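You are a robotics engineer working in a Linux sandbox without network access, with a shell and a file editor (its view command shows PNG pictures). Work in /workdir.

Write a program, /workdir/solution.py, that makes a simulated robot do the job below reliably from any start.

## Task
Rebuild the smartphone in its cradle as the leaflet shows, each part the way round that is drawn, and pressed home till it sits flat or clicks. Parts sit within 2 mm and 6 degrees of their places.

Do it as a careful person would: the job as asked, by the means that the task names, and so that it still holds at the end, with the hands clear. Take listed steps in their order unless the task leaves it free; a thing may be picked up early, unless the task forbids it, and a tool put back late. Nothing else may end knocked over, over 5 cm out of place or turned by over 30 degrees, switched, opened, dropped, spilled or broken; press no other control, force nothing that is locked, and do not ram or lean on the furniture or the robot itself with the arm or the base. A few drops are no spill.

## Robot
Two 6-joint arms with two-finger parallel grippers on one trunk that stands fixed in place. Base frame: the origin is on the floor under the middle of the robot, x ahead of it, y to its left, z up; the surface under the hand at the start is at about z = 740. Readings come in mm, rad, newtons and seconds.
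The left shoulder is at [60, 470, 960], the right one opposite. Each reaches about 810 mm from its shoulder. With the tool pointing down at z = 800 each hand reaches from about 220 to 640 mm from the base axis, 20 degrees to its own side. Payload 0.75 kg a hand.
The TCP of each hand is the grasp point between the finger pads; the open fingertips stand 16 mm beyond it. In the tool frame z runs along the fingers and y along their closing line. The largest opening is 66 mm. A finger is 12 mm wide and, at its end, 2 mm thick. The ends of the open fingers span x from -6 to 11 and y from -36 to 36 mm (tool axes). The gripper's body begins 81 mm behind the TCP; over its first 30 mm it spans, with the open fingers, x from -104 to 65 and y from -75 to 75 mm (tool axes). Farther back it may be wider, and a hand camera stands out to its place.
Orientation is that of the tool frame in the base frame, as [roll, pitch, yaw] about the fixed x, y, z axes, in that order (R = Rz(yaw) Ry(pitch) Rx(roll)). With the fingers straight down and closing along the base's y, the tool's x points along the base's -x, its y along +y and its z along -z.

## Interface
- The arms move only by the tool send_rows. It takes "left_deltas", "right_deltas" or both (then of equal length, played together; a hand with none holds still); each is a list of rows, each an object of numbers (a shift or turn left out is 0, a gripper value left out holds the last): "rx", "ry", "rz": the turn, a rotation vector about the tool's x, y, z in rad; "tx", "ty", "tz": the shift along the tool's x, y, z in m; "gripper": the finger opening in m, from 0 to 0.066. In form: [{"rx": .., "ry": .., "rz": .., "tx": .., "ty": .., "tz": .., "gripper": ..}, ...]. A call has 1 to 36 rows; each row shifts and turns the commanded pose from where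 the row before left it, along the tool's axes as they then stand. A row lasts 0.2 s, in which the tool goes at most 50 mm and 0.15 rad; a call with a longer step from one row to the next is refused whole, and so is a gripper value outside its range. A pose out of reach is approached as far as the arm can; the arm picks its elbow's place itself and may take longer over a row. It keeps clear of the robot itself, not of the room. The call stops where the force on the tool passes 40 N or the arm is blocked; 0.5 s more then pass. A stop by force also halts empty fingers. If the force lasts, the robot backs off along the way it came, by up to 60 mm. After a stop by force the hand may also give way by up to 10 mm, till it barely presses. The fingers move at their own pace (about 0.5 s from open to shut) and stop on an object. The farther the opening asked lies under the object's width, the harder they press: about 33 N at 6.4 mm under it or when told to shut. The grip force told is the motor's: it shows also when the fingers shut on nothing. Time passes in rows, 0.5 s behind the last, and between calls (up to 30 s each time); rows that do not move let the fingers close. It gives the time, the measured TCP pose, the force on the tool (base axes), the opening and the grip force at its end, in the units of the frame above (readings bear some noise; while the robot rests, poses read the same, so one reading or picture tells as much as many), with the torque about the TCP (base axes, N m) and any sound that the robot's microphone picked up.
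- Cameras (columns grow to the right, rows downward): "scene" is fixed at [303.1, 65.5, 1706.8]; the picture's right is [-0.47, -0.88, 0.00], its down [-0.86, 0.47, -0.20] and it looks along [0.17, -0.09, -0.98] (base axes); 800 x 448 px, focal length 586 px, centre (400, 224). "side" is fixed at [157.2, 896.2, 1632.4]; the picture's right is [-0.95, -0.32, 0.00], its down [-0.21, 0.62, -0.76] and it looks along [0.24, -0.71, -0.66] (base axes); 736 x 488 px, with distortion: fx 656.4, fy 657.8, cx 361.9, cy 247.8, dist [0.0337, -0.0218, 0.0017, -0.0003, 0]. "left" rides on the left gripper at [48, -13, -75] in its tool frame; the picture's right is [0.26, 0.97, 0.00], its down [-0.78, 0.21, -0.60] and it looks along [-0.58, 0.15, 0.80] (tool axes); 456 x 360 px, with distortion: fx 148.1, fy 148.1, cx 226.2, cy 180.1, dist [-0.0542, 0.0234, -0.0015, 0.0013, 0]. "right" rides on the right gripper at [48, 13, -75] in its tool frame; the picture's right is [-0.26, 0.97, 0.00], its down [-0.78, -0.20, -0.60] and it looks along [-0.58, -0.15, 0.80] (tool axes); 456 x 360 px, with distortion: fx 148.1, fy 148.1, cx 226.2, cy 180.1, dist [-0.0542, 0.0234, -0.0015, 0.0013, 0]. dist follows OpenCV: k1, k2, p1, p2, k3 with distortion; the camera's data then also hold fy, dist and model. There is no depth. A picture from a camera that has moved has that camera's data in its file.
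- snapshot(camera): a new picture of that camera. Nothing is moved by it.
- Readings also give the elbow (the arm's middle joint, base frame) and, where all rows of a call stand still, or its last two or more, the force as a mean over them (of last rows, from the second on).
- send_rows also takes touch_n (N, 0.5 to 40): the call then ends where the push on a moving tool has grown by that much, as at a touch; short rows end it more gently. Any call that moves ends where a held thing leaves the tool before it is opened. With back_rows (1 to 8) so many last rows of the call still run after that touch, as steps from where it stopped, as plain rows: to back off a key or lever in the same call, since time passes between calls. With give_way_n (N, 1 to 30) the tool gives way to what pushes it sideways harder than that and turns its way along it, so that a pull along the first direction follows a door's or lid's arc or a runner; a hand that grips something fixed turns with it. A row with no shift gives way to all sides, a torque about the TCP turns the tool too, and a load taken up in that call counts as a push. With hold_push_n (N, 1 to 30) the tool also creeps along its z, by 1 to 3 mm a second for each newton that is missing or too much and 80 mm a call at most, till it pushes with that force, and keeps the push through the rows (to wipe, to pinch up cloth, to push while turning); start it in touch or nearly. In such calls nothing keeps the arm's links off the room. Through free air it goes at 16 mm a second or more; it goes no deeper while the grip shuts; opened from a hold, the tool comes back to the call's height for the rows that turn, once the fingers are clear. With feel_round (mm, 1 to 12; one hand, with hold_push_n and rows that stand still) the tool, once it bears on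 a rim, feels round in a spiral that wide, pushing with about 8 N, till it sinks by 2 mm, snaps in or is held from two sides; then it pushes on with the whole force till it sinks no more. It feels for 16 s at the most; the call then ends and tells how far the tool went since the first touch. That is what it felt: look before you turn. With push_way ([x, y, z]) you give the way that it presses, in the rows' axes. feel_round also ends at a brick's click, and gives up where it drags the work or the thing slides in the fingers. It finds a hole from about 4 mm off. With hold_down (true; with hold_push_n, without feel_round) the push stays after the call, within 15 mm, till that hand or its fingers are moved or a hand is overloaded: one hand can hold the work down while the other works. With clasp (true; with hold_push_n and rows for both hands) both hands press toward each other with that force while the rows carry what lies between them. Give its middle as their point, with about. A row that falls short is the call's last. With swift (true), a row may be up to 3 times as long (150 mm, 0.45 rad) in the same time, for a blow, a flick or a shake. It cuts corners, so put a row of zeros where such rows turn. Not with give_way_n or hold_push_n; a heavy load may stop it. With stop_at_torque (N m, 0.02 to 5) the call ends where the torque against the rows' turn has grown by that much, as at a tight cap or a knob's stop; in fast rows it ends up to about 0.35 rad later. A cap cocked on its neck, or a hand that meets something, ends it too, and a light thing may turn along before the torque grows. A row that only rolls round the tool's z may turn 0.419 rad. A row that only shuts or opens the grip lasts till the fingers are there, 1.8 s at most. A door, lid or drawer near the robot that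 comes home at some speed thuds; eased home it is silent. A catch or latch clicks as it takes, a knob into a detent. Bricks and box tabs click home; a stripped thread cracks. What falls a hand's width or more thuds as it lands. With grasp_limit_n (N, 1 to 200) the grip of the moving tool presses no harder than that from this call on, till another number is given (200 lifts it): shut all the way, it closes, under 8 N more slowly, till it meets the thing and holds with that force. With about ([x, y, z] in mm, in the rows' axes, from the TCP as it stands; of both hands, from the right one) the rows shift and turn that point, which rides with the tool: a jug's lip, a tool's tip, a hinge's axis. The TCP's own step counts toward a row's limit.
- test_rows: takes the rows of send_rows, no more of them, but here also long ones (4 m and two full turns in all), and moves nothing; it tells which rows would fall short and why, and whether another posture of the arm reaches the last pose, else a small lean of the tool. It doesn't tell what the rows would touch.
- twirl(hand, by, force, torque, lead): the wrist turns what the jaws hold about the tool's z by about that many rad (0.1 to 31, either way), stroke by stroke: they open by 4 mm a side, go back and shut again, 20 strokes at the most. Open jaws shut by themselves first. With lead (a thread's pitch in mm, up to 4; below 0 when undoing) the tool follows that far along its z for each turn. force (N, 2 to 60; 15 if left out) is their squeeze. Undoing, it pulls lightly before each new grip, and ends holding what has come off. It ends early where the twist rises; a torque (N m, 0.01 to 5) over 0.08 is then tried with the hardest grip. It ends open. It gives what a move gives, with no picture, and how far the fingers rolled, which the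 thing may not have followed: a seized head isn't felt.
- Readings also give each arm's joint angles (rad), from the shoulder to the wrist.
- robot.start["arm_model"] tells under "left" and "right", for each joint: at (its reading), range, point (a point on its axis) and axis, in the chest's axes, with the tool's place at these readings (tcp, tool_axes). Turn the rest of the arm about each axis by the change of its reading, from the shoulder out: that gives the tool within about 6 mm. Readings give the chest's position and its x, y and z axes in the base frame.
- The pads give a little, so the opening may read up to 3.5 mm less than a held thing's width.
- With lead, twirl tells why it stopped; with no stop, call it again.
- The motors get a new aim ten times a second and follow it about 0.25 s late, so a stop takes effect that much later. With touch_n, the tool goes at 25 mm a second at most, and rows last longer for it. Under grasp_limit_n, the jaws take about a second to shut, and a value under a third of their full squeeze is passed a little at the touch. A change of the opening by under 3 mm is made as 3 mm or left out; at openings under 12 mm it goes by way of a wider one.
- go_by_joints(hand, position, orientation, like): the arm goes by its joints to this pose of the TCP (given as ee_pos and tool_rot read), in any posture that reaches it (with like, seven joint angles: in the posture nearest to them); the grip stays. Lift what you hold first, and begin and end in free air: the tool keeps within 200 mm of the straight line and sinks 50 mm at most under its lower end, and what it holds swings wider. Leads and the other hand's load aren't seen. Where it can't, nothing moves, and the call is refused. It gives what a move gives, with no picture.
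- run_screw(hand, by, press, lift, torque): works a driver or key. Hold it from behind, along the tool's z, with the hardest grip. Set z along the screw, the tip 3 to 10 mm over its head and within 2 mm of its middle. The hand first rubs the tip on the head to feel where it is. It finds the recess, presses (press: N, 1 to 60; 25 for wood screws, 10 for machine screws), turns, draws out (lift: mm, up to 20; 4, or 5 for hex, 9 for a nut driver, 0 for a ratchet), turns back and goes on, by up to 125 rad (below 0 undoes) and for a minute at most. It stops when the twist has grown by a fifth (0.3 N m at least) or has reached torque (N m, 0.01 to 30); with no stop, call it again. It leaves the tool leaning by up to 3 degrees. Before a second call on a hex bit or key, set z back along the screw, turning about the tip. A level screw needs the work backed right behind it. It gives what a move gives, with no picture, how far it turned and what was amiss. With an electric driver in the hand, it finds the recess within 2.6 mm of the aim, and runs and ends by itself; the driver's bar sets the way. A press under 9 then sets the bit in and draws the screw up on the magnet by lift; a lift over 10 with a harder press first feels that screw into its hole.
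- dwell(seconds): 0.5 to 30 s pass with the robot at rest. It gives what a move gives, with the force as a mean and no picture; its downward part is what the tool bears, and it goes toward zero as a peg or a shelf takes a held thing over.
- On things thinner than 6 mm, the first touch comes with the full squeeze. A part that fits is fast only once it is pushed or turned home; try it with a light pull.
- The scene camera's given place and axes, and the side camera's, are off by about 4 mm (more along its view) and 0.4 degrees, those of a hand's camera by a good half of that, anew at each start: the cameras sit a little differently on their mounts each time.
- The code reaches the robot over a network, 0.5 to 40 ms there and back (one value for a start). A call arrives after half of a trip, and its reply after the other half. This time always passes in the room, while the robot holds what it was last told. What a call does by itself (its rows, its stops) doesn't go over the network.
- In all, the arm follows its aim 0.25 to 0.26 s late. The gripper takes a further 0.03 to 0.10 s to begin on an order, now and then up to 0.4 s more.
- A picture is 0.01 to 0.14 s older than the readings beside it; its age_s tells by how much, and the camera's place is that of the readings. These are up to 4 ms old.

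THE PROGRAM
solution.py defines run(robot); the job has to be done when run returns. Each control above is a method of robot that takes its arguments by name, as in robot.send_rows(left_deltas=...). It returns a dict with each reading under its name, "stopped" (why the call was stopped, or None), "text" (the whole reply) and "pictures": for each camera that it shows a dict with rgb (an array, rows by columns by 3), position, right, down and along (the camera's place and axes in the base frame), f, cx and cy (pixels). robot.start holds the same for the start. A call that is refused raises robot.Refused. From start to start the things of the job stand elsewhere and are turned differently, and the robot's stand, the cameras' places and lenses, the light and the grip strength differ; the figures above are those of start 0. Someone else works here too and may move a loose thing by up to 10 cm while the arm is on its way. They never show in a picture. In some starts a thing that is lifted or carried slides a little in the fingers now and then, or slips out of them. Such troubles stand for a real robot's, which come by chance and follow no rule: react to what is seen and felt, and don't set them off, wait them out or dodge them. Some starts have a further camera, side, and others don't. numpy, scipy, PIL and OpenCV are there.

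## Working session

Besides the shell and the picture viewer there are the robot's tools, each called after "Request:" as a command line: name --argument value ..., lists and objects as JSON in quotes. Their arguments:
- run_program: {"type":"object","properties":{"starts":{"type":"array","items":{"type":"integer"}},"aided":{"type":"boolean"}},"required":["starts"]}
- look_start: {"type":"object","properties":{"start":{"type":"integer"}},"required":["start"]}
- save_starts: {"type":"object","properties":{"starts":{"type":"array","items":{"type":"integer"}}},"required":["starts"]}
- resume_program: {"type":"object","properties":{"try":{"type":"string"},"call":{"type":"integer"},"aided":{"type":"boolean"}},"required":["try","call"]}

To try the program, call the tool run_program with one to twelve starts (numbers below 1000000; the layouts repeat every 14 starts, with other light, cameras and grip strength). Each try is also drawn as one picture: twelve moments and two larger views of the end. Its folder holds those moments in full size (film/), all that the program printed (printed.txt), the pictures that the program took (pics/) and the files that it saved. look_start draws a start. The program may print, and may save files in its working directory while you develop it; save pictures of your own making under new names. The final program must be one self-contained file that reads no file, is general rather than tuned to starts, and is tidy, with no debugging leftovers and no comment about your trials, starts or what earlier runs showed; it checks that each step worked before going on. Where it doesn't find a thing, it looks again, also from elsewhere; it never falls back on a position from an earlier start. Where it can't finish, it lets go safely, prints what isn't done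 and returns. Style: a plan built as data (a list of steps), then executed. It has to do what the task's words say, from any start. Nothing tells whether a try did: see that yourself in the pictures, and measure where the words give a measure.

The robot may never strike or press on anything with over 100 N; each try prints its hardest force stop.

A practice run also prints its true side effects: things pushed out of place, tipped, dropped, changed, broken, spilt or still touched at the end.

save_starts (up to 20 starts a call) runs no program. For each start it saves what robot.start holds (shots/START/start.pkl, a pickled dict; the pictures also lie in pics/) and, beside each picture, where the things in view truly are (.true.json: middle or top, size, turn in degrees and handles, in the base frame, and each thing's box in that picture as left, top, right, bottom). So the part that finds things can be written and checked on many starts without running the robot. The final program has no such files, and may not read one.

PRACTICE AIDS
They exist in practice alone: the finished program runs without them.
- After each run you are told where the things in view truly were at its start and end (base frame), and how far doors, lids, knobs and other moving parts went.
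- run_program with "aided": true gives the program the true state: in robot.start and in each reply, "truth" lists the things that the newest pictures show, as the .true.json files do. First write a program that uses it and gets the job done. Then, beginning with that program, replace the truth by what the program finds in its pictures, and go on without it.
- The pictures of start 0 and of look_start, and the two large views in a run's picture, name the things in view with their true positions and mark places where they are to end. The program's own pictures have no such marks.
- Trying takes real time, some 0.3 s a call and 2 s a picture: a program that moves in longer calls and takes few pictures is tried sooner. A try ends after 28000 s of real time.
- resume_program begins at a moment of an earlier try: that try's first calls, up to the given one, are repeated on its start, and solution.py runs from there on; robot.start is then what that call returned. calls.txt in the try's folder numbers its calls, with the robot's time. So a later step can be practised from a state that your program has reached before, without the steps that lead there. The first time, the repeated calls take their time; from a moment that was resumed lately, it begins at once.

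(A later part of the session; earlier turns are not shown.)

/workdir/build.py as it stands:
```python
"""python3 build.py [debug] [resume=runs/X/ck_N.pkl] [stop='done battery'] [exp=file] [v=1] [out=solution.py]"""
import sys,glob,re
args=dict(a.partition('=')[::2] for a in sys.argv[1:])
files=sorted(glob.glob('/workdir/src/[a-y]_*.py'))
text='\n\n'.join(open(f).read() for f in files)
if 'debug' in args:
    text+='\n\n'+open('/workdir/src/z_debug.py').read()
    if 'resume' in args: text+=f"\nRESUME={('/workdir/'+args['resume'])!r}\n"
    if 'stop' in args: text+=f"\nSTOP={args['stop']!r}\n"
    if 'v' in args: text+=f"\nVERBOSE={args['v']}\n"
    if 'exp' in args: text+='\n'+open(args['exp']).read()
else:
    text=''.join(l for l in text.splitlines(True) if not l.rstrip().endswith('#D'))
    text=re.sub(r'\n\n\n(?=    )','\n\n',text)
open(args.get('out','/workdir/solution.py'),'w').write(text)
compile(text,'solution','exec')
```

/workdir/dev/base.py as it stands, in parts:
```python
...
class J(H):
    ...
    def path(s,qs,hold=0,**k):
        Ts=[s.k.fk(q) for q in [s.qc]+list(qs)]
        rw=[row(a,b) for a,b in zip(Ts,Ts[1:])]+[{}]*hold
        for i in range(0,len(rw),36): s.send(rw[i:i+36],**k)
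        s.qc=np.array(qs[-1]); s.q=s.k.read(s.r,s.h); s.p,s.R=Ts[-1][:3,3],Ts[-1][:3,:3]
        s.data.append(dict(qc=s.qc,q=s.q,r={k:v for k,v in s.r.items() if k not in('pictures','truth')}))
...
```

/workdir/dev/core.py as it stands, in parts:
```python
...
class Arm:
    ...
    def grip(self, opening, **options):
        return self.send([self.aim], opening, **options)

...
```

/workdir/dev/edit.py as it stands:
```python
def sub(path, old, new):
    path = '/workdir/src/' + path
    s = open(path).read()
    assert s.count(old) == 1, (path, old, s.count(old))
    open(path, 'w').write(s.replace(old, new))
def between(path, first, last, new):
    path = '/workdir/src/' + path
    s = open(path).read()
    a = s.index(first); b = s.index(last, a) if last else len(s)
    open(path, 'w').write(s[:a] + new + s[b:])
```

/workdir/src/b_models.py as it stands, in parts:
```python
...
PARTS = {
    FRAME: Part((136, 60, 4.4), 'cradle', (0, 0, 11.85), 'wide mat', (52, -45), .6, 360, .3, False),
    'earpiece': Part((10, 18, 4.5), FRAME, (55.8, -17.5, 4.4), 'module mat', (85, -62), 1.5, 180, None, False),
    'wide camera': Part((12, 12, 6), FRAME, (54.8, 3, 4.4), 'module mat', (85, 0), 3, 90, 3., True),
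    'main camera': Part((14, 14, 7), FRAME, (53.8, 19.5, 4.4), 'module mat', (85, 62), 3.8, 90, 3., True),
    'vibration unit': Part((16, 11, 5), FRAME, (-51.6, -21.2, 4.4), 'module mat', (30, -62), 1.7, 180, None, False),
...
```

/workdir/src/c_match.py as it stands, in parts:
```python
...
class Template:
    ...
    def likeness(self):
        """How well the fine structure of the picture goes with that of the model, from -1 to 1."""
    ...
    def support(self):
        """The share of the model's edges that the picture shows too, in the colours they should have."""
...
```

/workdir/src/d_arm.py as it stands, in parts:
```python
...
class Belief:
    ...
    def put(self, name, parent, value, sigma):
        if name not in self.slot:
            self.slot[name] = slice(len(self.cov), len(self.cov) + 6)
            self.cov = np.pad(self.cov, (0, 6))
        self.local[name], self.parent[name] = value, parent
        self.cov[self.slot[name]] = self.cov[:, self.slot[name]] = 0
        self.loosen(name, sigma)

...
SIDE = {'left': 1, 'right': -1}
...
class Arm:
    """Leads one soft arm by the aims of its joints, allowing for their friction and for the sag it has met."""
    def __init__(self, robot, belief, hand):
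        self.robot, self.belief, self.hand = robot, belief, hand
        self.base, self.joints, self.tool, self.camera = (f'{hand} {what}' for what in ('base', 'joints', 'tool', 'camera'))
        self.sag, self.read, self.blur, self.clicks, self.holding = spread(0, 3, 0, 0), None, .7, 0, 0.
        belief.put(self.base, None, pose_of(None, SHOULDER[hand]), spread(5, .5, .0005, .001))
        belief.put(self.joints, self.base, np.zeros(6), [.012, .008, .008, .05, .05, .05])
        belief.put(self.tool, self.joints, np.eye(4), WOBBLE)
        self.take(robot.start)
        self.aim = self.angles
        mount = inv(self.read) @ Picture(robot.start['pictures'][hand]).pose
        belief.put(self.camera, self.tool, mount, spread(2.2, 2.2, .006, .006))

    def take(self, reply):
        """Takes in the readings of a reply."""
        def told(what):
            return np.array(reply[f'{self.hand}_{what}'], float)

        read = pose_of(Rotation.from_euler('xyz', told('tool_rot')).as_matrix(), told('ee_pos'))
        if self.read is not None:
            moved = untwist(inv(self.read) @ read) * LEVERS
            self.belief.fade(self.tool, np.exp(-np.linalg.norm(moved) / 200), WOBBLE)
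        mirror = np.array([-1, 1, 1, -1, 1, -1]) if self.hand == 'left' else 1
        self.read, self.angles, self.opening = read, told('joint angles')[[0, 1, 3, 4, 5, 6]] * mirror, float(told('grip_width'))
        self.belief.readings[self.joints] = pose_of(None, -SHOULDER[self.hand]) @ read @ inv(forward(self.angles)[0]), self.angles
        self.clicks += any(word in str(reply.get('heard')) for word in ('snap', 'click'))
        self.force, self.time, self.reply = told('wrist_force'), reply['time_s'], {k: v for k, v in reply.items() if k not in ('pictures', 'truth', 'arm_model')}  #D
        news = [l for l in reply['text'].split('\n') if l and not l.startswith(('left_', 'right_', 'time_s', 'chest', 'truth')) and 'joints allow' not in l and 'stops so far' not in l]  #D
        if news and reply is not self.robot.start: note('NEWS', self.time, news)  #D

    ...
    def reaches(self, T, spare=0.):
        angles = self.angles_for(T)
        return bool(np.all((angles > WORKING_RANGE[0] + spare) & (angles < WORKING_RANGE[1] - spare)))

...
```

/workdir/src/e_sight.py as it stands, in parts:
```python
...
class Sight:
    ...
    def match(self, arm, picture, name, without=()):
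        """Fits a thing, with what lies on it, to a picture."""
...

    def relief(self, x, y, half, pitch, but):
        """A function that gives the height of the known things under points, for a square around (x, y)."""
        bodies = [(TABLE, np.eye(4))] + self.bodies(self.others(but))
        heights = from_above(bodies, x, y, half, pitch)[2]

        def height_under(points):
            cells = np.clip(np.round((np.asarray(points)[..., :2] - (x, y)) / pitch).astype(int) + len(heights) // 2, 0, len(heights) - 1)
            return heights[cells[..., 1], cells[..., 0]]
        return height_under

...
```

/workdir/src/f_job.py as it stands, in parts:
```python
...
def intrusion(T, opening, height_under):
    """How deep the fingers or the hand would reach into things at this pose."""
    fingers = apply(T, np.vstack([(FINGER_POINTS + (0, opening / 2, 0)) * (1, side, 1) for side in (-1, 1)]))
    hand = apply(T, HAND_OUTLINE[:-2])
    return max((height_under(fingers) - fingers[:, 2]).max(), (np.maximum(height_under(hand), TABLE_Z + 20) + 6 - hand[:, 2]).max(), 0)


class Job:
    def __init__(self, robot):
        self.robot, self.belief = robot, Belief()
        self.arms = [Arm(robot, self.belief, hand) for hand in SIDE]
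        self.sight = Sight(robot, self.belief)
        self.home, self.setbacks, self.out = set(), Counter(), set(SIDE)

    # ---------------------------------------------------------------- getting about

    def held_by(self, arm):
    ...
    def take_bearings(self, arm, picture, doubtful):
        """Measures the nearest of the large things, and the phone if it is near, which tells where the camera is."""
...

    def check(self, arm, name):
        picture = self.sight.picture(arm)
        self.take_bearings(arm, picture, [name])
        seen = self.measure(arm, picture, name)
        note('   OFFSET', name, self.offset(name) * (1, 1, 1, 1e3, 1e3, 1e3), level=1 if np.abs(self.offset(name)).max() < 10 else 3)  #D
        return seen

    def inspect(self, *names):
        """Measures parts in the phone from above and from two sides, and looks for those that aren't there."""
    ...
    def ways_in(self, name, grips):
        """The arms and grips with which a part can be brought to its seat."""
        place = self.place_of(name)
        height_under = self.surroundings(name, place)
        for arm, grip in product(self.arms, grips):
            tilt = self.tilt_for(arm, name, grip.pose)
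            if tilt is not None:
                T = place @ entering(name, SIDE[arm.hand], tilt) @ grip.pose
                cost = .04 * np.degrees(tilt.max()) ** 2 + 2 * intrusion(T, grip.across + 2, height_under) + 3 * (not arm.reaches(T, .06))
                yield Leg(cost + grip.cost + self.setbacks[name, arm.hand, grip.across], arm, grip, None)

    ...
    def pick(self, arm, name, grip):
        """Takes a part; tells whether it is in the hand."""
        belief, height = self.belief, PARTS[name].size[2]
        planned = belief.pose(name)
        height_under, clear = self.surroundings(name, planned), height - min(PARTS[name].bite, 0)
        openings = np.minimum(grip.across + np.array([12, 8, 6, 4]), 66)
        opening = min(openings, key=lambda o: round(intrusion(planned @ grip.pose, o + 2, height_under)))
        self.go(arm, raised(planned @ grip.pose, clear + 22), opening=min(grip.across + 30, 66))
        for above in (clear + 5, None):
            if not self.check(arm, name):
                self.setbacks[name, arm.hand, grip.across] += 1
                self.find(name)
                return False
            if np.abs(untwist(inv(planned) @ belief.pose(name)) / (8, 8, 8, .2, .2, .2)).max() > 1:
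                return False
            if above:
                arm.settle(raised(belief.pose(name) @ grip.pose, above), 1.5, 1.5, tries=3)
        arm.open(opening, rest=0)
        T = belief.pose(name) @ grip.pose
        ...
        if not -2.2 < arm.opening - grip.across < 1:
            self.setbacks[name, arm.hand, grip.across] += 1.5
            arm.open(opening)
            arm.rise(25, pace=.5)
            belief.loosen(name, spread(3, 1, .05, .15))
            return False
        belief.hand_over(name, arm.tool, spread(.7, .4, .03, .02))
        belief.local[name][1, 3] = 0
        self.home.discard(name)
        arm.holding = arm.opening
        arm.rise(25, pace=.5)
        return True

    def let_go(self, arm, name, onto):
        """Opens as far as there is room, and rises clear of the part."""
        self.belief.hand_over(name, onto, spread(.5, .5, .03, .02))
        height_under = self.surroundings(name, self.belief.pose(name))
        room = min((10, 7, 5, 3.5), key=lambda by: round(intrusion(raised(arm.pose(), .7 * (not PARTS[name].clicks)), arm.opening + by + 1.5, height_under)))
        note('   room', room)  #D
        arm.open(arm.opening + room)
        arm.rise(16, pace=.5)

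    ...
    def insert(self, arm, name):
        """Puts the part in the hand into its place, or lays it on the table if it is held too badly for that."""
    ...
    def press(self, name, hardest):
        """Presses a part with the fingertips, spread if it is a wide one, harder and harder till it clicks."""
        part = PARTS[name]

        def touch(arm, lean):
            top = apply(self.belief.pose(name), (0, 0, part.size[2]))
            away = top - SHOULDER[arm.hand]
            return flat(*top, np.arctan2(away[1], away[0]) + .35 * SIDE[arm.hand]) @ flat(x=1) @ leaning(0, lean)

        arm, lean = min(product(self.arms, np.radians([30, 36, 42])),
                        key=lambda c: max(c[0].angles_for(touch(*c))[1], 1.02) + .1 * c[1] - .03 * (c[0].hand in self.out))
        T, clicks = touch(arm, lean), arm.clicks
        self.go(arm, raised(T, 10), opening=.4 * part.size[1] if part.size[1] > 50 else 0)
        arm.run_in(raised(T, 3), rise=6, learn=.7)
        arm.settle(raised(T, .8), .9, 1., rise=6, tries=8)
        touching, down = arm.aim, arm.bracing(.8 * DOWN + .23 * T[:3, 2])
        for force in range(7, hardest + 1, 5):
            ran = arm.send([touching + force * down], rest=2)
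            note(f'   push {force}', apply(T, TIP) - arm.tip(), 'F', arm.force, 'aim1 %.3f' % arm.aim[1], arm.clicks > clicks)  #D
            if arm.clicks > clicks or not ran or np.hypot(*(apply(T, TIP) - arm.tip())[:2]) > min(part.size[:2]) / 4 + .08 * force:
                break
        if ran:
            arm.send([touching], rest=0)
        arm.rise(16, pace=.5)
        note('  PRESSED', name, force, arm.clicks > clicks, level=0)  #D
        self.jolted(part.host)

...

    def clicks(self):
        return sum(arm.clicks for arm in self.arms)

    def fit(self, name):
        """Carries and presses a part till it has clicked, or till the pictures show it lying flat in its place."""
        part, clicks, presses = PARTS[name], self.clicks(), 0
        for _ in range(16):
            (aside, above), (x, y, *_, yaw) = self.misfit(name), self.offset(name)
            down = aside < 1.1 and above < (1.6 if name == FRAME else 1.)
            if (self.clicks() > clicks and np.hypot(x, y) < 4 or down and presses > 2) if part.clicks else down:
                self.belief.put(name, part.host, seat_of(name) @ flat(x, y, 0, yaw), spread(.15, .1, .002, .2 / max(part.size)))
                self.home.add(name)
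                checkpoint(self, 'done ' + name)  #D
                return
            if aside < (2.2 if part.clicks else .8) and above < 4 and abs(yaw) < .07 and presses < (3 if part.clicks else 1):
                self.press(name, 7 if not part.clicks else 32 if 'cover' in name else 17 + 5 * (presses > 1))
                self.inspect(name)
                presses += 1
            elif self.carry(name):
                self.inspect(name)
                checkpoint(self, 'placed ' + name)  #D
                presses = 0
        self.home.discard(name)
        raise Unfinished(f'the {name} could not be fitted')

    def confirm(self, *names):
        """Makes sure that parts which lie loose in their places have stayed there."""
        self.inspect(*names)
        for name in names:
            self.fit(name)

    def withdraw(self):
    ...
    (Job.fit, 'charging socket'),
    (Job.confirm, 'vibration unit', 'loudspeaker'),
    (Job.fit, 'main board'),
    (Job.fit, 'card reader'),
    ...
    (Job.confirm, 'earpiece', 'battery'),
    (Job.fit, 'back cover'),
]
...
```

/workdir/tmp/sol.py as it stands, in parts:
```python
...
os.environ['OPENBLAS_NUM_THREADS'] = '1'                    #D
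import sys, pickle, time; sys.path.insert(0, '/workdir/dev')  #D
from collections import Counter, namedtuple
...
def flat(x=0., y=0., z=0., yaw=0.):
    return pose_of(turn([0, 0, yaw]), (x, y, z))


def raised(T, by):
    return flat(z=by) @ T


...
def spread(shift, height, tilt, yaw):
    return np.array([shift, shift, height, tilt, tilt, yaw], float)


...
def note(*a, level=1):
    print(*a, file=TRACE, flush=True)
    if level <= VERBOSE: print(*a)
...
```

```bash
cd /workdir && cat > tmp/ed.py <<'E'
import sys; sys.path.insert(0,'/workdir/dev')
from edit import *
sub('d_arm.py','''self.sag, self.read, self.blur, self.clicks, self.holding = spread(0, 3, 0, 0), None, .7, 0, 0.''',
 '''self.sag, self.read, self.blur, self.heard, self.holding = spread(0, 3, 0, 0), None, .7, Counter(), 0.''')
sub('d_arm.py','''        self.clicks += any(word in str(reply.get('heard')) for word in ('snap', 'click'))
''','''        self.heard.update({sound: str(reply.get('heard')).count(sound) for sound in ('snap', 'click', 'pop')})
''')
sub('f_job.py','''class Job:
''','''def room_for(T, across, height_under, gaps):
    """The widest of these gaps by which the fingers can stand open around a part without meeting its neighbours."""
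    least = intrusion(T, across, height_under)
    return next((gap for gap in gaps if intrusion(T, across + gap + 1.5, height_under) < least + .5), gaps[-1])


class Job:
''')
sub('f_job.py','''self.home, self.setbacks, self.out = set(), Counter(), set(SIDE)''','''self.home, self.setbacks, self.out = {}, Counter(), set(SIDE)''')
sub('f_job.py','''cost = .04 * np.degrees(tilt.max()) ** 2 + 2 * intrusion(T, grip.across + 2, height_under) + 3 * (not arm.reaches(T, .06))''',
'''squeeze = sum(intrusion(T, grip.across + gap, height_under) for gap in (2, 5))
                cost = .04 * np.degrees(tilt.max()) ** 2 + squeeze + 3 * (not arm.reaches(T, .06))''')
sub('f_job.py','''        openings = np.minimum(grip.across + np.array([12, 8, 6, 4]), 66)
        opening = min(openings, key=lambda o: round(intrusion(planned @ grip.pose, o + 2, height_under)))
''','''        opening = min(grip.across + room_for(planned @ grip.pose, grip.across, height_under, (12, 8, 6, 4)), 66)
''')
sub('f_job.py','''            if not self.check(arm, name):
                self.setbacks''','''            if not self.check(arm, name, either_way=above and PARTS[name].period == 360):
                self.setbacks''')
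sub('f_job.py','''    def check(self, arm, name):
        picture = self.sight.picture(arm)
        self.take_bearings(arm, picture, [name])
''','''    def check(self, arm, name, either_way=False):
        picture = self.sight.picture(arm)
        self.take_bearings(arm, picture, [name])
        if either_way:
            self.sight.tell_ends_apart(arm, picture, name)
''')
sub('f_job.py','''        self.home.discard(name)
        arm.holding''','''        self.home.pop(name, None)
        arm.holding''')
sub('f_job.py','''        room = min((10, 7, 5, 3.5), key=lambda by: round(intrusion(raised(arm.pose(), .7 * (not PARTS[name].clicks)), arm.opening + by + 1.5, height_under)))
''','''        room = room_for(raised(arm.pose(), .7 * (not PARTS[name].clicks)), arm.opening, height_under, (10, 7, 5, 3.5))
''')
sub('f_job.py','''T, clicks = touch(arm, lean), arm.clicks''','''T, clicks = touch(arm, lean), self.clicks()''')
sub('f_job.py','''arm.aim[1], arm.clicks > clicks)  #D
            if arm.clicks > clicks or''','''arm.aim[1], self.clicks() > clicks)  #D
            if self.clicks() > clicks or''')
sub('f_job.py','''name, force, arm.clicks > clicks''','''name, force, self.clicks() > clicks''')
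sub('f_job.py','''    def clicks(self):
        return sum(arm.clicks for arm in self.arms)
''','''    def heard(self, *sounds):
        return sum(arm.heard[sound] for arm in self.arms for sound in sounds)

    def clicks(self):
        """How many parts have been heard to click home, less those heard to pop out again."""
        return self.heard('snap', 'click') - self.heard('pop')
''')
sub('f_job.py','''self.home.add(name)''','''self.home[name] = self.heard('pop')''')
sub('f_job.py','''        self.home.discard(name)
        raise''','''        self.home.pop(name, None)
        raise''')
sub('f_job.py','''        """Makes sure that parts which lie loose in their places have stayed there."""
        self.inspect(*names)
        for name in names:
            self.fit(name)
''','''        """Makes sure that parts have stayed in their places; those that have clicked are in doubt only after a pop."""
        names = [name for name in names if not PARTS[name].clicks or self.heard('pop') > self.home[name]]
        if names:
            self.inspect(*names)
        for name in names:
            self.fit(name)
''')
between('f_job.py','''    (Job.confirm, 'vibration unit', 'loudspeaker'),
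    (Job.fit, 'speaker cover'),''','''    (Job.fit, 'back cover'),''','''    (Job.confirm, 'vibration unit', 'loudspeaker', 'charging socket'),
    (Job.fit, 'speaker cover'),
    (Job.confirm, 'main board', 'card reader', 'chip shield'),
    (Job.fit, 'board cover'),
    (Job.confirm, 'battery', 'speaker cover'),
    (Job.confirm, 'earpiece', 'wide camera', 'main camera'),
''')
sub('e_sight.py','''    def relief(self''','''    def tell_ends_apart(self, arm, picture, name):
        """Takes a part to lie the other way round if the picture is more like that."""
        def rating(pose):
            self.belief.local[name] = pose
            template = self.match(arm, picture, name)[0]
            return template.likeness() + template.support()

        pose = self.belief.local[name]
        turned = pose @ flat(yaw=np.pi)
        note('   ends', name, '%.2f %.2f' % (rating(pose), rating(turned)), level=2)  #D
        if rating(turned) > rating(pose) + .05:
            self.belief.put(name, self.belief.parent[name], turned, spread(3, 1.5, .05, .1))

    def relief(self''')
E
cat dev/edit.py; python3 tmp/ed.py; tail -42 src/f_job.py
```

```text
def sub(path, old, new):
    path = '/workdir/src/' + path
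    s = open(path).read()
    assert s.count(old) == 1, (path, old, s.count(old))
    open(path, 'w').write(s.replace(old, new))
def between(path, first, last, new):
    path = '/workdir/src/' + path
    s = open(path).read()
    a = s.index(first); b = s.index(last, a) if last else len(s)
    open(path, 'w').write(s[:a] + new + s[b:])
        """Puts down what a hand still holds, and takes both hands away."""
        for arm in self.arms:
            for name in self.held_by(arm):
                self.set_down(arm, name)
            self.park(arm)


PLAN = [
    (Job.survey,),
    (Job.fit, FRAME),
    (Job.fit, 'earpiece'),
    (Job.fit, 'wide camera'),
    (Job.fit, 'main camera'),
    (Job.confirm, 'earpiece'),
    (Job.fit, 'vibration unit'),
    (Job.fit, 'loudspeaker'),
    (Job.fit, 'charging socket'),
    (Job.confirm, 'vibration unit', 'loudspeaker'),
    (Job.fit, 'main board'),
    (Job.fit, 'card reader'),
    (Job.confirm, 'main board'),
    (Job.fit, 'chip shield'),
    (Job.confirm, 'main board'),
    (Job.fit, 'battery'),
    (Job.confirm, 'vibration unit', 'loudspeaker', 'charging socket'),
    (Job.fit, 'speaker cover'),
    (Job.confirm, 'main board', 'card reader', 'chip shield'),
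    (Job.fit, 'board cover'),
    (Job.confirm, 'battery', 'speaker cover'),
    (Job.confirm, 'earpiece', 'wide camera', 'main camera'),
    (Job.fit, 'back cover'),
]


def run(robot):
    job = Job(robot)
    try:
        for action, *names in PLAN:
            action(job, *names)
    except (Unfinished, robot.Refused) as trouble:
        print(f'Stopped: {trouble}. Not fitted:', ', '.join(name for name in PARTS if name not in job.home))
    job.withdraw()
```

```bash
cd /workdir && python3 build.py debug v=-1 && cp -r src tmp/src_043
```

```text
(no output)
```

Request:
run_program --starts '[18,20,24,26,27,15,19,21]' --aided true

```text
start 18: the program ran to its end; ended at 515 s after 331 calls; force stops 0; side effects: none; picture: runs/043_start18/film.png
truly, at the start (base frame, mm): screen frame middle [570.0, 149.0, 756.0], turned -84.0 degrees; earpiece middle [553.0, -305.0, 755.0], turned -104.0 degrees; loudspeaker middle [530.0, -171.0, 756.0], turned -104.0 degrees; vibration unit middle [500.0, -292.0, 756.0], turned -104.0 degrees; main board middle [434.0, 136.0, 755.0], turned -84.0 degrees; flat battery pack middle [425.0, 226.0, 756.0], turned -84.0 degrees; main camera middle [583.0, -185.0, 756.0], turned -104.0 degrees; wide camera middle [568.0, -245.0, 756.0], turned -104.0 degrees; charging socket block middle [515.0, -232.0, 756.0], turned -104.0 degrees; chip shield middle [470.0, -184.0, 754.0], turned -104.0 degrees; card reader middle [453.0, -252.0, 754.0], turned -104.0 degrees; board cover middle [417.0, -161.0, 754.0], turned -104.0 degrees; speaker cover middle [395.0, -248.0, 754.0], turned -104.0 degrees; back cover middle [534.0, 320.0, 748.0], turned 64.0 degrees; module mat middle [486.0, -224.0, 746.0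], turned -104.0 degrees; wide parts mat middle [514.0, 189.0, 746.0], turned -84.0 degrees
truly, at the end (base frame, mm): screen frame middle [540.0, -5.0, 761.0], turned -90.0 degrees; earpiece middle [596.0, -22.0, 764.0], turned -90.0 degrees; loudspeaker middle [488.0, 11.0, 765.0], turned -90.0 degrees; vibration unit middle [488.0, -26.0, 765.0], turned -90.0 degrees; main board middle [571.0, -5.0, 765.0], turned -91.0 degrees; flat battery pack middle [425.0, 226.0, 756.0], turned -84.0 degrees; main camera middle [594.0, 15.0, 766.0], turned -92.0 degrees; wide camera middle [595.0, -2.0, 765.0], turned -91.0 degrees; charging socket block middle [488.0, -10.0, 765.0], turned -91.0 degrees; chip shield middle [470.0, -184.0, 754.0], turned -104.0 degrees; card reader middle [453.0, -252.0, 754.0], turned -104.0 degrees; board cover middle [417.0, -161.0, 754.0], turned -104.0 degrees; speaker cover middle [395.0, -248.0, 754.0], turned -104.0 degrees; back cover middle [534.0, 320.0, 748.0], turned 64.0 degrees; wide parts mat middle [514.0, 189.0, 746.0], turned -84.0 degrees; wide plug middle [355.0, -508.0, 744.0], turned -90.0 degrees
Traceback (most recent call last):
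  File "solution.py", line 1581, in run
    try: experiment(job)
         ~~~~~~~~~~^^^^^
  File "solution.py", line 1570, in experiment
    action(job, *names)
    ~~~~~~^^^^^^^^^^^^^
  File "solution.py", line 1454, in fit
    elif self.carry(name):
         ~~~~~~~~~~^^^^^^
  File "solution.py", line 1383, in carry
    leg = self.next_leg(name)
  File "solution.py", line 1223, in next_leg
    raise Unfinished(f'the {name} is out of reach')
<run_path>.Unfinished: the main board is out of reach

END calls 331 pictures 82 cpu 33

start 20: the program ran to its end; ended at 2248 s after 1407 calls; force stops 0; side effects: none; picture: runs/043_start20/film.png
truly, at the start (base frame, mm): screen frame middle [540.0, 188.0, 756.0], turned -101.0 degrees; earpiece middle [575.0, -265.0, 755.0], turned -100.0 degrees; loudspeaker middle [542.0, -133.0, 756.0], turned -100.0 degrees; vibration unit middle [521.0, -256.0, 756.0], turned -100.0 degrees; main board middle [405.0, 215.0, 755.0], turned -101.0 degrees; flat battery pack middle [423.0, 303.0, 756.0], turned -101.0 degrees; main camera middle [596.0, -143.0, 756.0], turned -100.0 degrees; wide camera middle [585.0, -204.0, 756.0], turned -100.0 degrees; charging socket block middle [531.0, -195.0, 756.0], turned -100.0 degrees; chip shield middle [483.0, -151.0, 754.0], turned -100.0 degrees; card reader middle [471.0, -220.0, 754.0], turned -100.0 degrees; board cover middle [428.0, -131.0, 754.0], turned -100.0 degrees; speaker cover middle [413.0, -220.0, 754.0], turned -100.0 degrees; back cover middle [523.0, 305.0, 750.0], turned -15.0 degrees; module mat middle [502.0, -189.0, 746.0], turned -100.0 degrees; wide parts mat middle [497.0, 242.0, 746.0], turned -101.0 degrees
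truly, at the end (base frame, mm): screen frame middle [540.0, 45.0, 761.0], turned -90.0 degrees; earpiece middle [596.0, 28.0, 764.0], turned -90.0 degrees; loudspeaker middle [488.0, 61.0, 765.0], turned -90.0 degrees; vibration unit middle [488.0, 24.0, 765.0], turned -90.0 degrees; main board middle [573.0, 43.0, 765.0], turned -81.0 degrees; flat battery pack middle [528.0, 45.0, 765.0], turned -90.0 degrees; main camera middle [594.0, 65.0, 766.0], turned -89.0 degrees; wide camera middle [595.0, 48.0, 765.0], turned -89.0 degrees; charging socket block middle [489.0, 39.0, 765.0], turned -88.0 degrees; chip shield middle [571.0, 55.0, 767.0], turned -82.0 degrees; card reader middle [575.0, 29.0, 767.0], turned -82.0 degrees; board cover middle [571.0, 45.0, 769.0], turned -88.0 degrees; speaker cover middle [489.0, 45.0, 768.0], turned -90.0 degrees; back cover middle [523.0, 305.0, 750.0], turned -15.0 degrees; wide parts mat middle [497.0, 242.0, 746.0], turned -101.0 degrees; wide plug middle [355.0, -458.0, 744.0], turned -90.0 degrees
Traceback (most recent call last):
  File "solution.py", line 1581, in run
    try: experiment(job)
         ~~~~~~~~~~^^^^^
  File "solution.py", line 1570, in experiment
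    action(job, *names)
    ~~~~~~^^^^^^^^^^^^^
  File "solution.py", line 1459, in fit
    raise Unfinished(f'the {name} could not be fitted')
<run_path>.Unfinished: the board cover could not be fitted

END calls 1407 pictures 296 cpu 131

start 24: the program ran to its end; ended at 1164 s after 722 calls; force stops 0; side effects: none; picture: runs/043_start24/film.png
truly, at the start (base frame, mm): screen frame middle [549.0, 208.0, 756.0], turned -69.0 degrees; earpiece middle [535.0, -189.0, 755.0], turned -98.0 degrees; loudspeaker middle [499.0, -58.0, 756.0], turned -98.0 degrees; vibration unit middle [481.0, -181.0, 756.0], turned -98.0 degrees; main board middle [421.0, 159.0, 755.0], turned -69.0 degrees; flat battery pack middle [390.0, 244.0, 756.0], turned -69.0 degrees; main camera middle [553.0, -66.0, 756.0], turned -98.0 degrees; wide camera middle [544.0, -127.0, 756.0], turned -98.0 degrees; charging socket block middle [490.0, -120.0, 756.0], turned -98.0 degrees; chip shield middle [440.0, -77.0, 754.0], turned -98.0 degrees; card reader middle [430.0, -146.0, 754.0], turned -98.0 degrees; board cover middle [386.0, -59.0, 754.0], turned -98.0 degrees; speaker cover middle [373.0, -148.0, 754.0], turned -98.0 degrees; back cover middle [519.0, 349.0, 750.0], turned -104.0 degrees; module mat middle [460.0, -115.0, 746.0], turned -98.0 degrees; wide parts mat middle [485.0, 232.0, 746.0], turned -69.0 degrees
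truly, at the end (base frame, mm): screen frame middle [540.0, 45.0, 761.0], turned -90.0 degrees; earpiece middle [596.0, 27.0, 764.0], turned -90.0 degrees; loudspeaker middle [488.0, 61.0, 765.0], turned -90.0 degrees; main board middle [572.0, 45.0, 764.0], turned -90.0 degrees; flat battery pack middle [528.0, 45.0, 765.0], turned -90.0 degrees; main camera middle [594.0, 65.0, 766.0], turned -91.0 degrees; wide camera middle [595.0, 48.0, 765.0], turned -89.0 degrees; charging socket block middle [488.0, 39.0, 765.0], turned -90.0 degrees; chip shield middle [572.0, 56.0, 766.0], turned -92.0 degrees; board cover middle [572.0, 45.0, 768.0], turned -90.0 degrees; speaker cover middle [488.0, 45.0, 768.0], turned -89.0 degrees; back cover middle [540.0, 45.0, 766.0], turned -90.0 degrees; wide plug middle [355.0, -458.0, 744.0], turned -90.0 degrees; wide parts mat middle [485.0, 232.0, 746.0], turned -69.0 degrees; charging lead middle [266.0, -511.0, 742.0]; power button middle [385.0, 570.0, 754.0], turned -90.0 degrees
FINISHED
END calls 722 pictures 181 cpu 71

start 26: the program ran to its end; ended at 1212 s after 750 calls; force stops 0; side effects: none; picture: runs/043_start26/film.png
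truly, at the start (base frame, mm): screen frame middle [522.0, 227.0, 756.0], turned -100.0 degrees; earpiece middle [538.0, -220.0, 755.0], turned -104.0 degrees; loudspeaker middle [515.0, -86.0, 756.0], turned -104.0 degrees; vibration unit middle [484.0, -207.0, 756.0], turned -104.0 degrees; main board middle [387.0, 252.0, 755.0], turned -100.0 degrees; flat battery pack middle [403.0, 340.0, 756.0], turned -100.0 degrees; main camera middle [568.0, -100.0, 756.0], turned -104.0 degrees; wide camera middle [553.0, -160.0, 756.0], turned -104.0 degrees; charging socket block middle [499.0, -146.0, 756.0], turned -104.0 degrees; chip shield middle [455.0, -99.0, 754.0], turned -104.0 degrees; card reader middle [438.0, -167.0, 754.0], turned -104.0 degrees; board cover middle [402.0, -75.0, 754.0], turned -104.0 degrees; speaker cover middle [380.0, -162.0, 754.0], turned -104.0 degrees; back cover middle [548.0, 382.0, 749.0], turned -79.0 degrees; module mat middle [470.0, -139.0, 746.0], turned -104.0 degrees; wide plug middle [354.0, -458.0, 744.0], turned -90.0 degrees
truly, at the end (base frame, mm): screen frame middle [540.0, 45.0, 761.0], turned -90.0 degrees; earpiece middle [594.0, 27.0, 765.0], turned -93.0 degrees; loudspeaker middle [488.0, 61.0, 765.0], turned -90.0 degrees; vibration unit middle [488.0, 23.0, 765.0], turned -89.0 degrees; main board middle [572.0, 45.0, 764.0], turned -90.0 degrees; flat battery pack middle [529.0, 45.0, 765.0], turned -90.0 degrees; main camera middle [594.0, 64.0, 766.0], turned -90.0 degrees; wide camera middle [595.0, 48.0, 765.0], turned -91.0 degrees; charging socket block middle [488.0, 39.0, 765.0], turned -89.0 degrees; chip shield middle [572.0, 56.0, 766.0], turned -91.0 degrees; card reader middle [572.0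, 31.0, 766.0], turned -89.0 degrees; board cover middle [572.0, 45.0, 768.0], turned -90.0 degrees; speaker cover middle [488.0, 45.0, 768.0], turned -91.0 degrees; back cover middle [548.0, 382.0, 749.0], turned -79.0 degrees; leaflet middle [740.0, 46.0, 873.0], turned -90.0 degrees; wide parts mat middle [479.0, 281.0, 746.0], turned -100.0 degrees
Traceback (most recent call last):
  File "solution.py", line 1581, in run
    try: experiment(job)
         ~~~~~~~~~~^^^^^
  File "solution.py", line 1570, in experiment
    action(job, *names)
    ~~~~~~^^^^^^^^^^^^^
  File "solution.py", line 1467, in confirm
    self.fit(name)
    ~~~~~~~~^^^^^^
  File "solution.py", line 1454, in fit
    elif self.carry(name):
         ~~~~~~~~~~^^^^^^
  File "solution.py", line 1383, in carry
    leg = self.next_leg(name)
  File "solution.py", line 1223, in next_leg
    raise Unfinished(f'the {name} is out of reach')
<run_path>.Unfinished: the earpiece is out of reach

END calls 750 pictures 177 cpu 69

start 27: the program ran to its end; ended at 1430 s after 891 calls; force stops 0; side effects: none; picture: runs/043_start27/film.png
truly, at the start (base frame, mm): screen frame middle [551.0, 245.0, 756.0], turned -99.0 degrees; earpiece middle [560.0, -238.0, 755.0], turned -93.0 degrees; loudspeaker middle [510.0, -111.0, 756.0], turned -93.0 degrees; vibration unit middle [505.0, -235.0, 756.0], turned -93.0 degrees; main board middle [415.0, 266.0, 755.0], turned -99.0 degrees; flat battery pack middle [429.0, 355.0, 756.0], turned -99.0 degrees; main camera middle [565.0, -114.0, 756.0], turned -93.0 degrees; wide camera middle [562.0, -176.0, 756.0], turned -93.0 degrees; charging socket block middle [507.0, -173.0, 756.0], turned -93.0 degrees; chip shield middle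 [454.0, -136.0, 754.0], turned -93.0 degrees; card reader middle [451.0, -206.0, 754.0], turned -93.0 degrees; board cover middle [398.0, -123.0, 754.0], turned -93.0 degrees; speaker cover middle [393.0, -213.0, 754.0], turned -93.0 degrees; back cover middle [602.0, 405.0, 748.0], turned 37.0 degrees; module mat middle [477.0, -172.0, 746.0], turned -93.0 degrees; wide plug middle [355.0, -458.0, 744.0], turned -90.0 degrees
truly, at the end (base frame, mm): screen frame middle [540.0, 45.0, 761.0], turned -90.0 degrees; earpiece middle [596.0, 28.0, 764.0], turned -90.0 degrees; loudspeaker middle [488.0, 61.0, 765.0], turned -90.0 degrees; vibration unit middle [488.0, 24.0, 765.0], turned -90.0 degrees; main board middle [572.0, 45.0, 764.0], turned -90.0 degrees; flat battery pack middle [529.0, 45.0, 765.0], turned -90.0 degrees; main camera middle [594.0, 65.0, 766.0], turned -91.0 degrees; wide camera middle [595.0, 48.0, 765.0], turned -90.0 degrees; charging socket block middle [488.0, 40.0, 765.0], turned -89.0 degrees; chip shield middle [572.0, 57.0, 766.0], turned -88.0 degrees; card reader middle [572.0, 31.0, 766.0], turned -88.0 degrees; board cover middle [572.0, 45.0, 768.0], turned -89.0 degrees; speaker cover middle [488.0, 45.0, 768.0], turned -90.0 degrees; back cover middle [540.0, 45.0, 766.0], turned -90.0 degrees; wide plug middle [355.0, -458.0, 744.0], turned -90.0 degrees; wide parts mat middle [506.0, 297.0, 746.0], turned -99.0 degrees
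FINISHED
END calls 891 pictures 211 cpu 83

start 15: the program ran to its end; ended at 1186 s after 740 calls; force stops 0; side effects: none; picture: runs/043_start15/film.png
truly, at the start (base frame, mm): screen frame middle [525.0, 181.0, 756.0], turned -90.0 degrees; earpiece middle [600.0, -229.0, 755.0], turned -86.0 degrees; loudspeaker middle [536.0, -109.0, 756.0], turned -86.0 degrees; vibration unit middle [545.0, -233.0, 756.0], turned -86.0 degrees; main board middle [388.0, 181.0, 755.0], turned -90.0 degrees; flat battery pack middle [388.0, 271.0, 756.0], turned -90.0 degrees; main camera middle [591.0, -105.0, 756.0], turned -86.0 degrees; wide camera middle [595.0, -167.0, 756.0], turned -86.0 degrees; charging socket block middle [540.0, -171.0, 756.0], turned -86.0 degrees; chip shield middle [483.0, -140.0, 754.0], turned -86.0 degrees; card reader middle [488.0, -210.0, 754.0], turned -86.0 degrees; board cover middle [425.0, -134.0, 754.0], turned -86.0 degrees; speaker cover middle [432.0, -224.0, 754.0], turned -86.0 degrees; back cover middle [562.0, 311.0, 750.0], turned 135.0 degrees; wide parts mat middle [473.0, 226.0, 746.0], turned -90.0 degrees; module mat middle [510.0, -173.0, 746.0], turned -86.0 degrees
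truly, at the end (base frame, mm): screen frame middle [540.0, 45.0, 761.0], turned -90.0 degrees; earpiece middle [596.0, 27.0, 764.0], turned -90.0 degrees; loudspeaker middle [488.0, 60.0, 765.0], turned -90.0 degrees; vibration unit middle [488.0, 23.0, 765.0], turned -90.0 degrees; main board middle [572.0, 45.0, 764.0], turned -90.0 degrees; flat battery pack middle [529.0, 45.0, 765.0], turned -90.0 degrees; main camera middle [594.0, 64.0, 766.0], turned -89.0 degrees; wide camera middle [595.0, 48.0, 765.0], turned -89.0 degrees; charging socket block middle [489.0, 39.0, 765.0], turned -89.0 degrees; chip shield middle [572.0, 56.0, 766.0], turned -90.0 degrees; card reader middle [572.0, 31.0, 766.0], turned -88.0 degrees; board cover middle [572.0, 45.0, 768.0], turned -90.0 degrees; speaker cover middle [489.0, 45.0, 768.0], turned -90.0 degrees; back cover middle [540.0, 45.0, 766.0], turned -90.0 degrees; wide plug middle [354.0, -458.0, 744.0], turned -90.0 degrees; wide parts mat middle [473.0, 226.0, 746.0], turned -90.0 degrees
FINISHED
END calls 740 pictures 175 cpu 66

start 19: the program ran to its end; ended at 1062 s after 686 calls; force stops 0; side effects: none; picture: runs/043_start19/film.png
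truly, at the start (base frame, mm): screen frame middle [545.0, 153.0, 756.0], turned -80.0 degrees; earpiece middle [625.0, -314.0, 755.0], turned -86.0 degrees; loudspeaker middle [562.0, -195.0, 756.0], turned -86.0 degrees; vibration unit middle [570.0, -318.0, 756.0], turned -86.0 degrees; main board middle [410.0, 129.0, 755.0], turned -80.0 degrees; flat battery pack middle [394.0, 217.0, 756.0], turned -80.0 degrees; main camera middle [617.0, -191.0, 756.0], turned -86.0 degrees; wide camera middle [621.0, -252.0, 756.0], turned -86.0 degrees; charging socket block middle [566.0, -256.0, 756.0], turned -86.0 degrees; chip shield middle [509.0, -225.0, 754.0], turned -86.0 degrees; card reader middle [514.0, -295.0, 754.0], turned -86.0 degrees; board cover middle [451.0, -219.0, 754.0], turned -86.0 degrees; speaker cover middle [458.0, -309.0, 754.0], turned -86.0 degrees; back cover middle [559.0, 280.0, 750.0], turned 121.0 degrees; module mat middle [536.0, -259.0, 746.0], turned -86.0 degrees; wide parts mat middle [485.0, 188.0, 746.0], turned -80.0 degrees
truly, at the end (base frame, mm): screen frame middle [540.0, -55.0, 761.0], turned -90.0 degrees; earpiece middle [596.0, -72.0, 764.0], turned -90.0 degrees; loudspeaker middle [488.0, -39.0, 765.0], turned -90.0 degrees; vibration unit middle [488.0, -76.0, 765.0], turned -90.0 degrees; main board middle [572.0, -54.0, 764.0], turned -90.0 degrees; flat battery pack middle [529.0, -55.0, 765.0], turned -90.0 degrees; main camera middle [594.0, -35.0, 766.0], turned -90.0 degrees; wide camera middle [595.0, -51.0, 765.0], turned -92.0 degrees; charging socket block middle [489.0, -60.0, 765.0], turned -90.0 degrees; chip shield middle [572.0, -43.0, 766.0], turned -89.0 degrees; card reader middle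 [572.0, -68.0, 766.0], turned -92.0 degrees; board cover middle [572.0, -55.0, 768.0], turned -92.0 degrees; speaker cover middle [489.0, -55.0, 768.0], turned -91.0 degrees; back cover middle [540.0, -55.0, 766.0], turned -90.0 degrees; top cap middle [444.0, 505.0, 751.0], turned -90.0 degrees; module mat middle [536.0, -259.0, 746.0], turned -86.0 degrees
FINISHED
END calls 686 pictures 176 cpu 69

start 21: the program ran to its end; ended at 1342 s after 842 calls; force stops 0; side effects: none; picture: runs/043_start21/film.png
truly, at the start (base frame, mm): screen frame middle [565.0, 200.0, 756.0], turned -94.0 degrees; earpiece middle [579.0, -274.0, 755.0], turned -95.0 degrees; loudspeaker middle [535.0, -146.0, 756.0], turned -95.0 degrees; vibration unit middle [524.0, -270.0, 756.0], turned -95.0 degrees; main board middle [429.0, 211.0, 755.0], turned -94.0 degrees; flat battery pack middle [436.0, 300.0, 756.0], turned -94.0 degrees; main camera middle [590.0, -151.0, 756.0], turned -95.0 degrees; wide camera middle [584.0, -213.0, 756.0], turned -95.0 degrees; charging socket block middle [529.0, -208.0, 756.0], turned -95.0 degrees; chip shield middle [478.0, -168.0, 754.0], turned -95.0 degrees; card reader middle [472.0, -238.0, 754.0], turned -95.0 degrees; board cover middle [422.0, -153.0, 754.0], turned -95.0 degrees; speaker cover middle [414.0, -243.0, 754.0], turned -95.0 degrees; back cover middle [496.0, 121.0, 750.0], turned -102.0 degrees; module mat middle [500.0, -205.0, 746.0], turned -95.0 degrees; wide plug middle [354.0, -458.0, 744.0], turned -90.0 degrees
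truly, at the end (base frame, mm): screen frame middle [540.0, 45.0, 761.0], turned -90.0 degrees; earpiece middle [596.0, 27.0, 764.0], turned -89.0 degrees; loudspeaker middle [488.0, 60.0, 765.0], turned -89.0 degrees; vibration unit middle [489.0, 23.0, 765.0], turned -90.0 degrees; main board middle [572.0, 45.0, 764.0], turned -90.0 degrees; flat battery pack middle [529.0, 45.0, 765.0], turned -90.0 degrees; main camera middle [594.0, 64.0, 766.0], turned -89.0 degrees; wide camera middle [595.0, 48.0, 765.0], turned -92.0 degrees; charging socket block middle [489.0, 39.0, 765.0], turned -90.0 degrees; chip shield middle [572.0, 56.0, 766.0], turned -90.0 degrees; card reader middle [572.0, 31.0, 766.0], turned -91.0 degrees; board cover middle [572.0, 45.0, 768.0], turned -90.0 degrees; speaker cover middle [489.0, 45.0, 768.0], turned -89.0 degrees; back cover middle [540.0, 45.0, 766.0], turned -90.0 degrees; wide plug middle [354.0, -458.0, 744.0], turned -90.0 degrees; wide parts mat middle [517.0, 249.0, 746.0], turned -94.0 degrees
FINISHED
END calls 842 pictures 191 cpu 77
```

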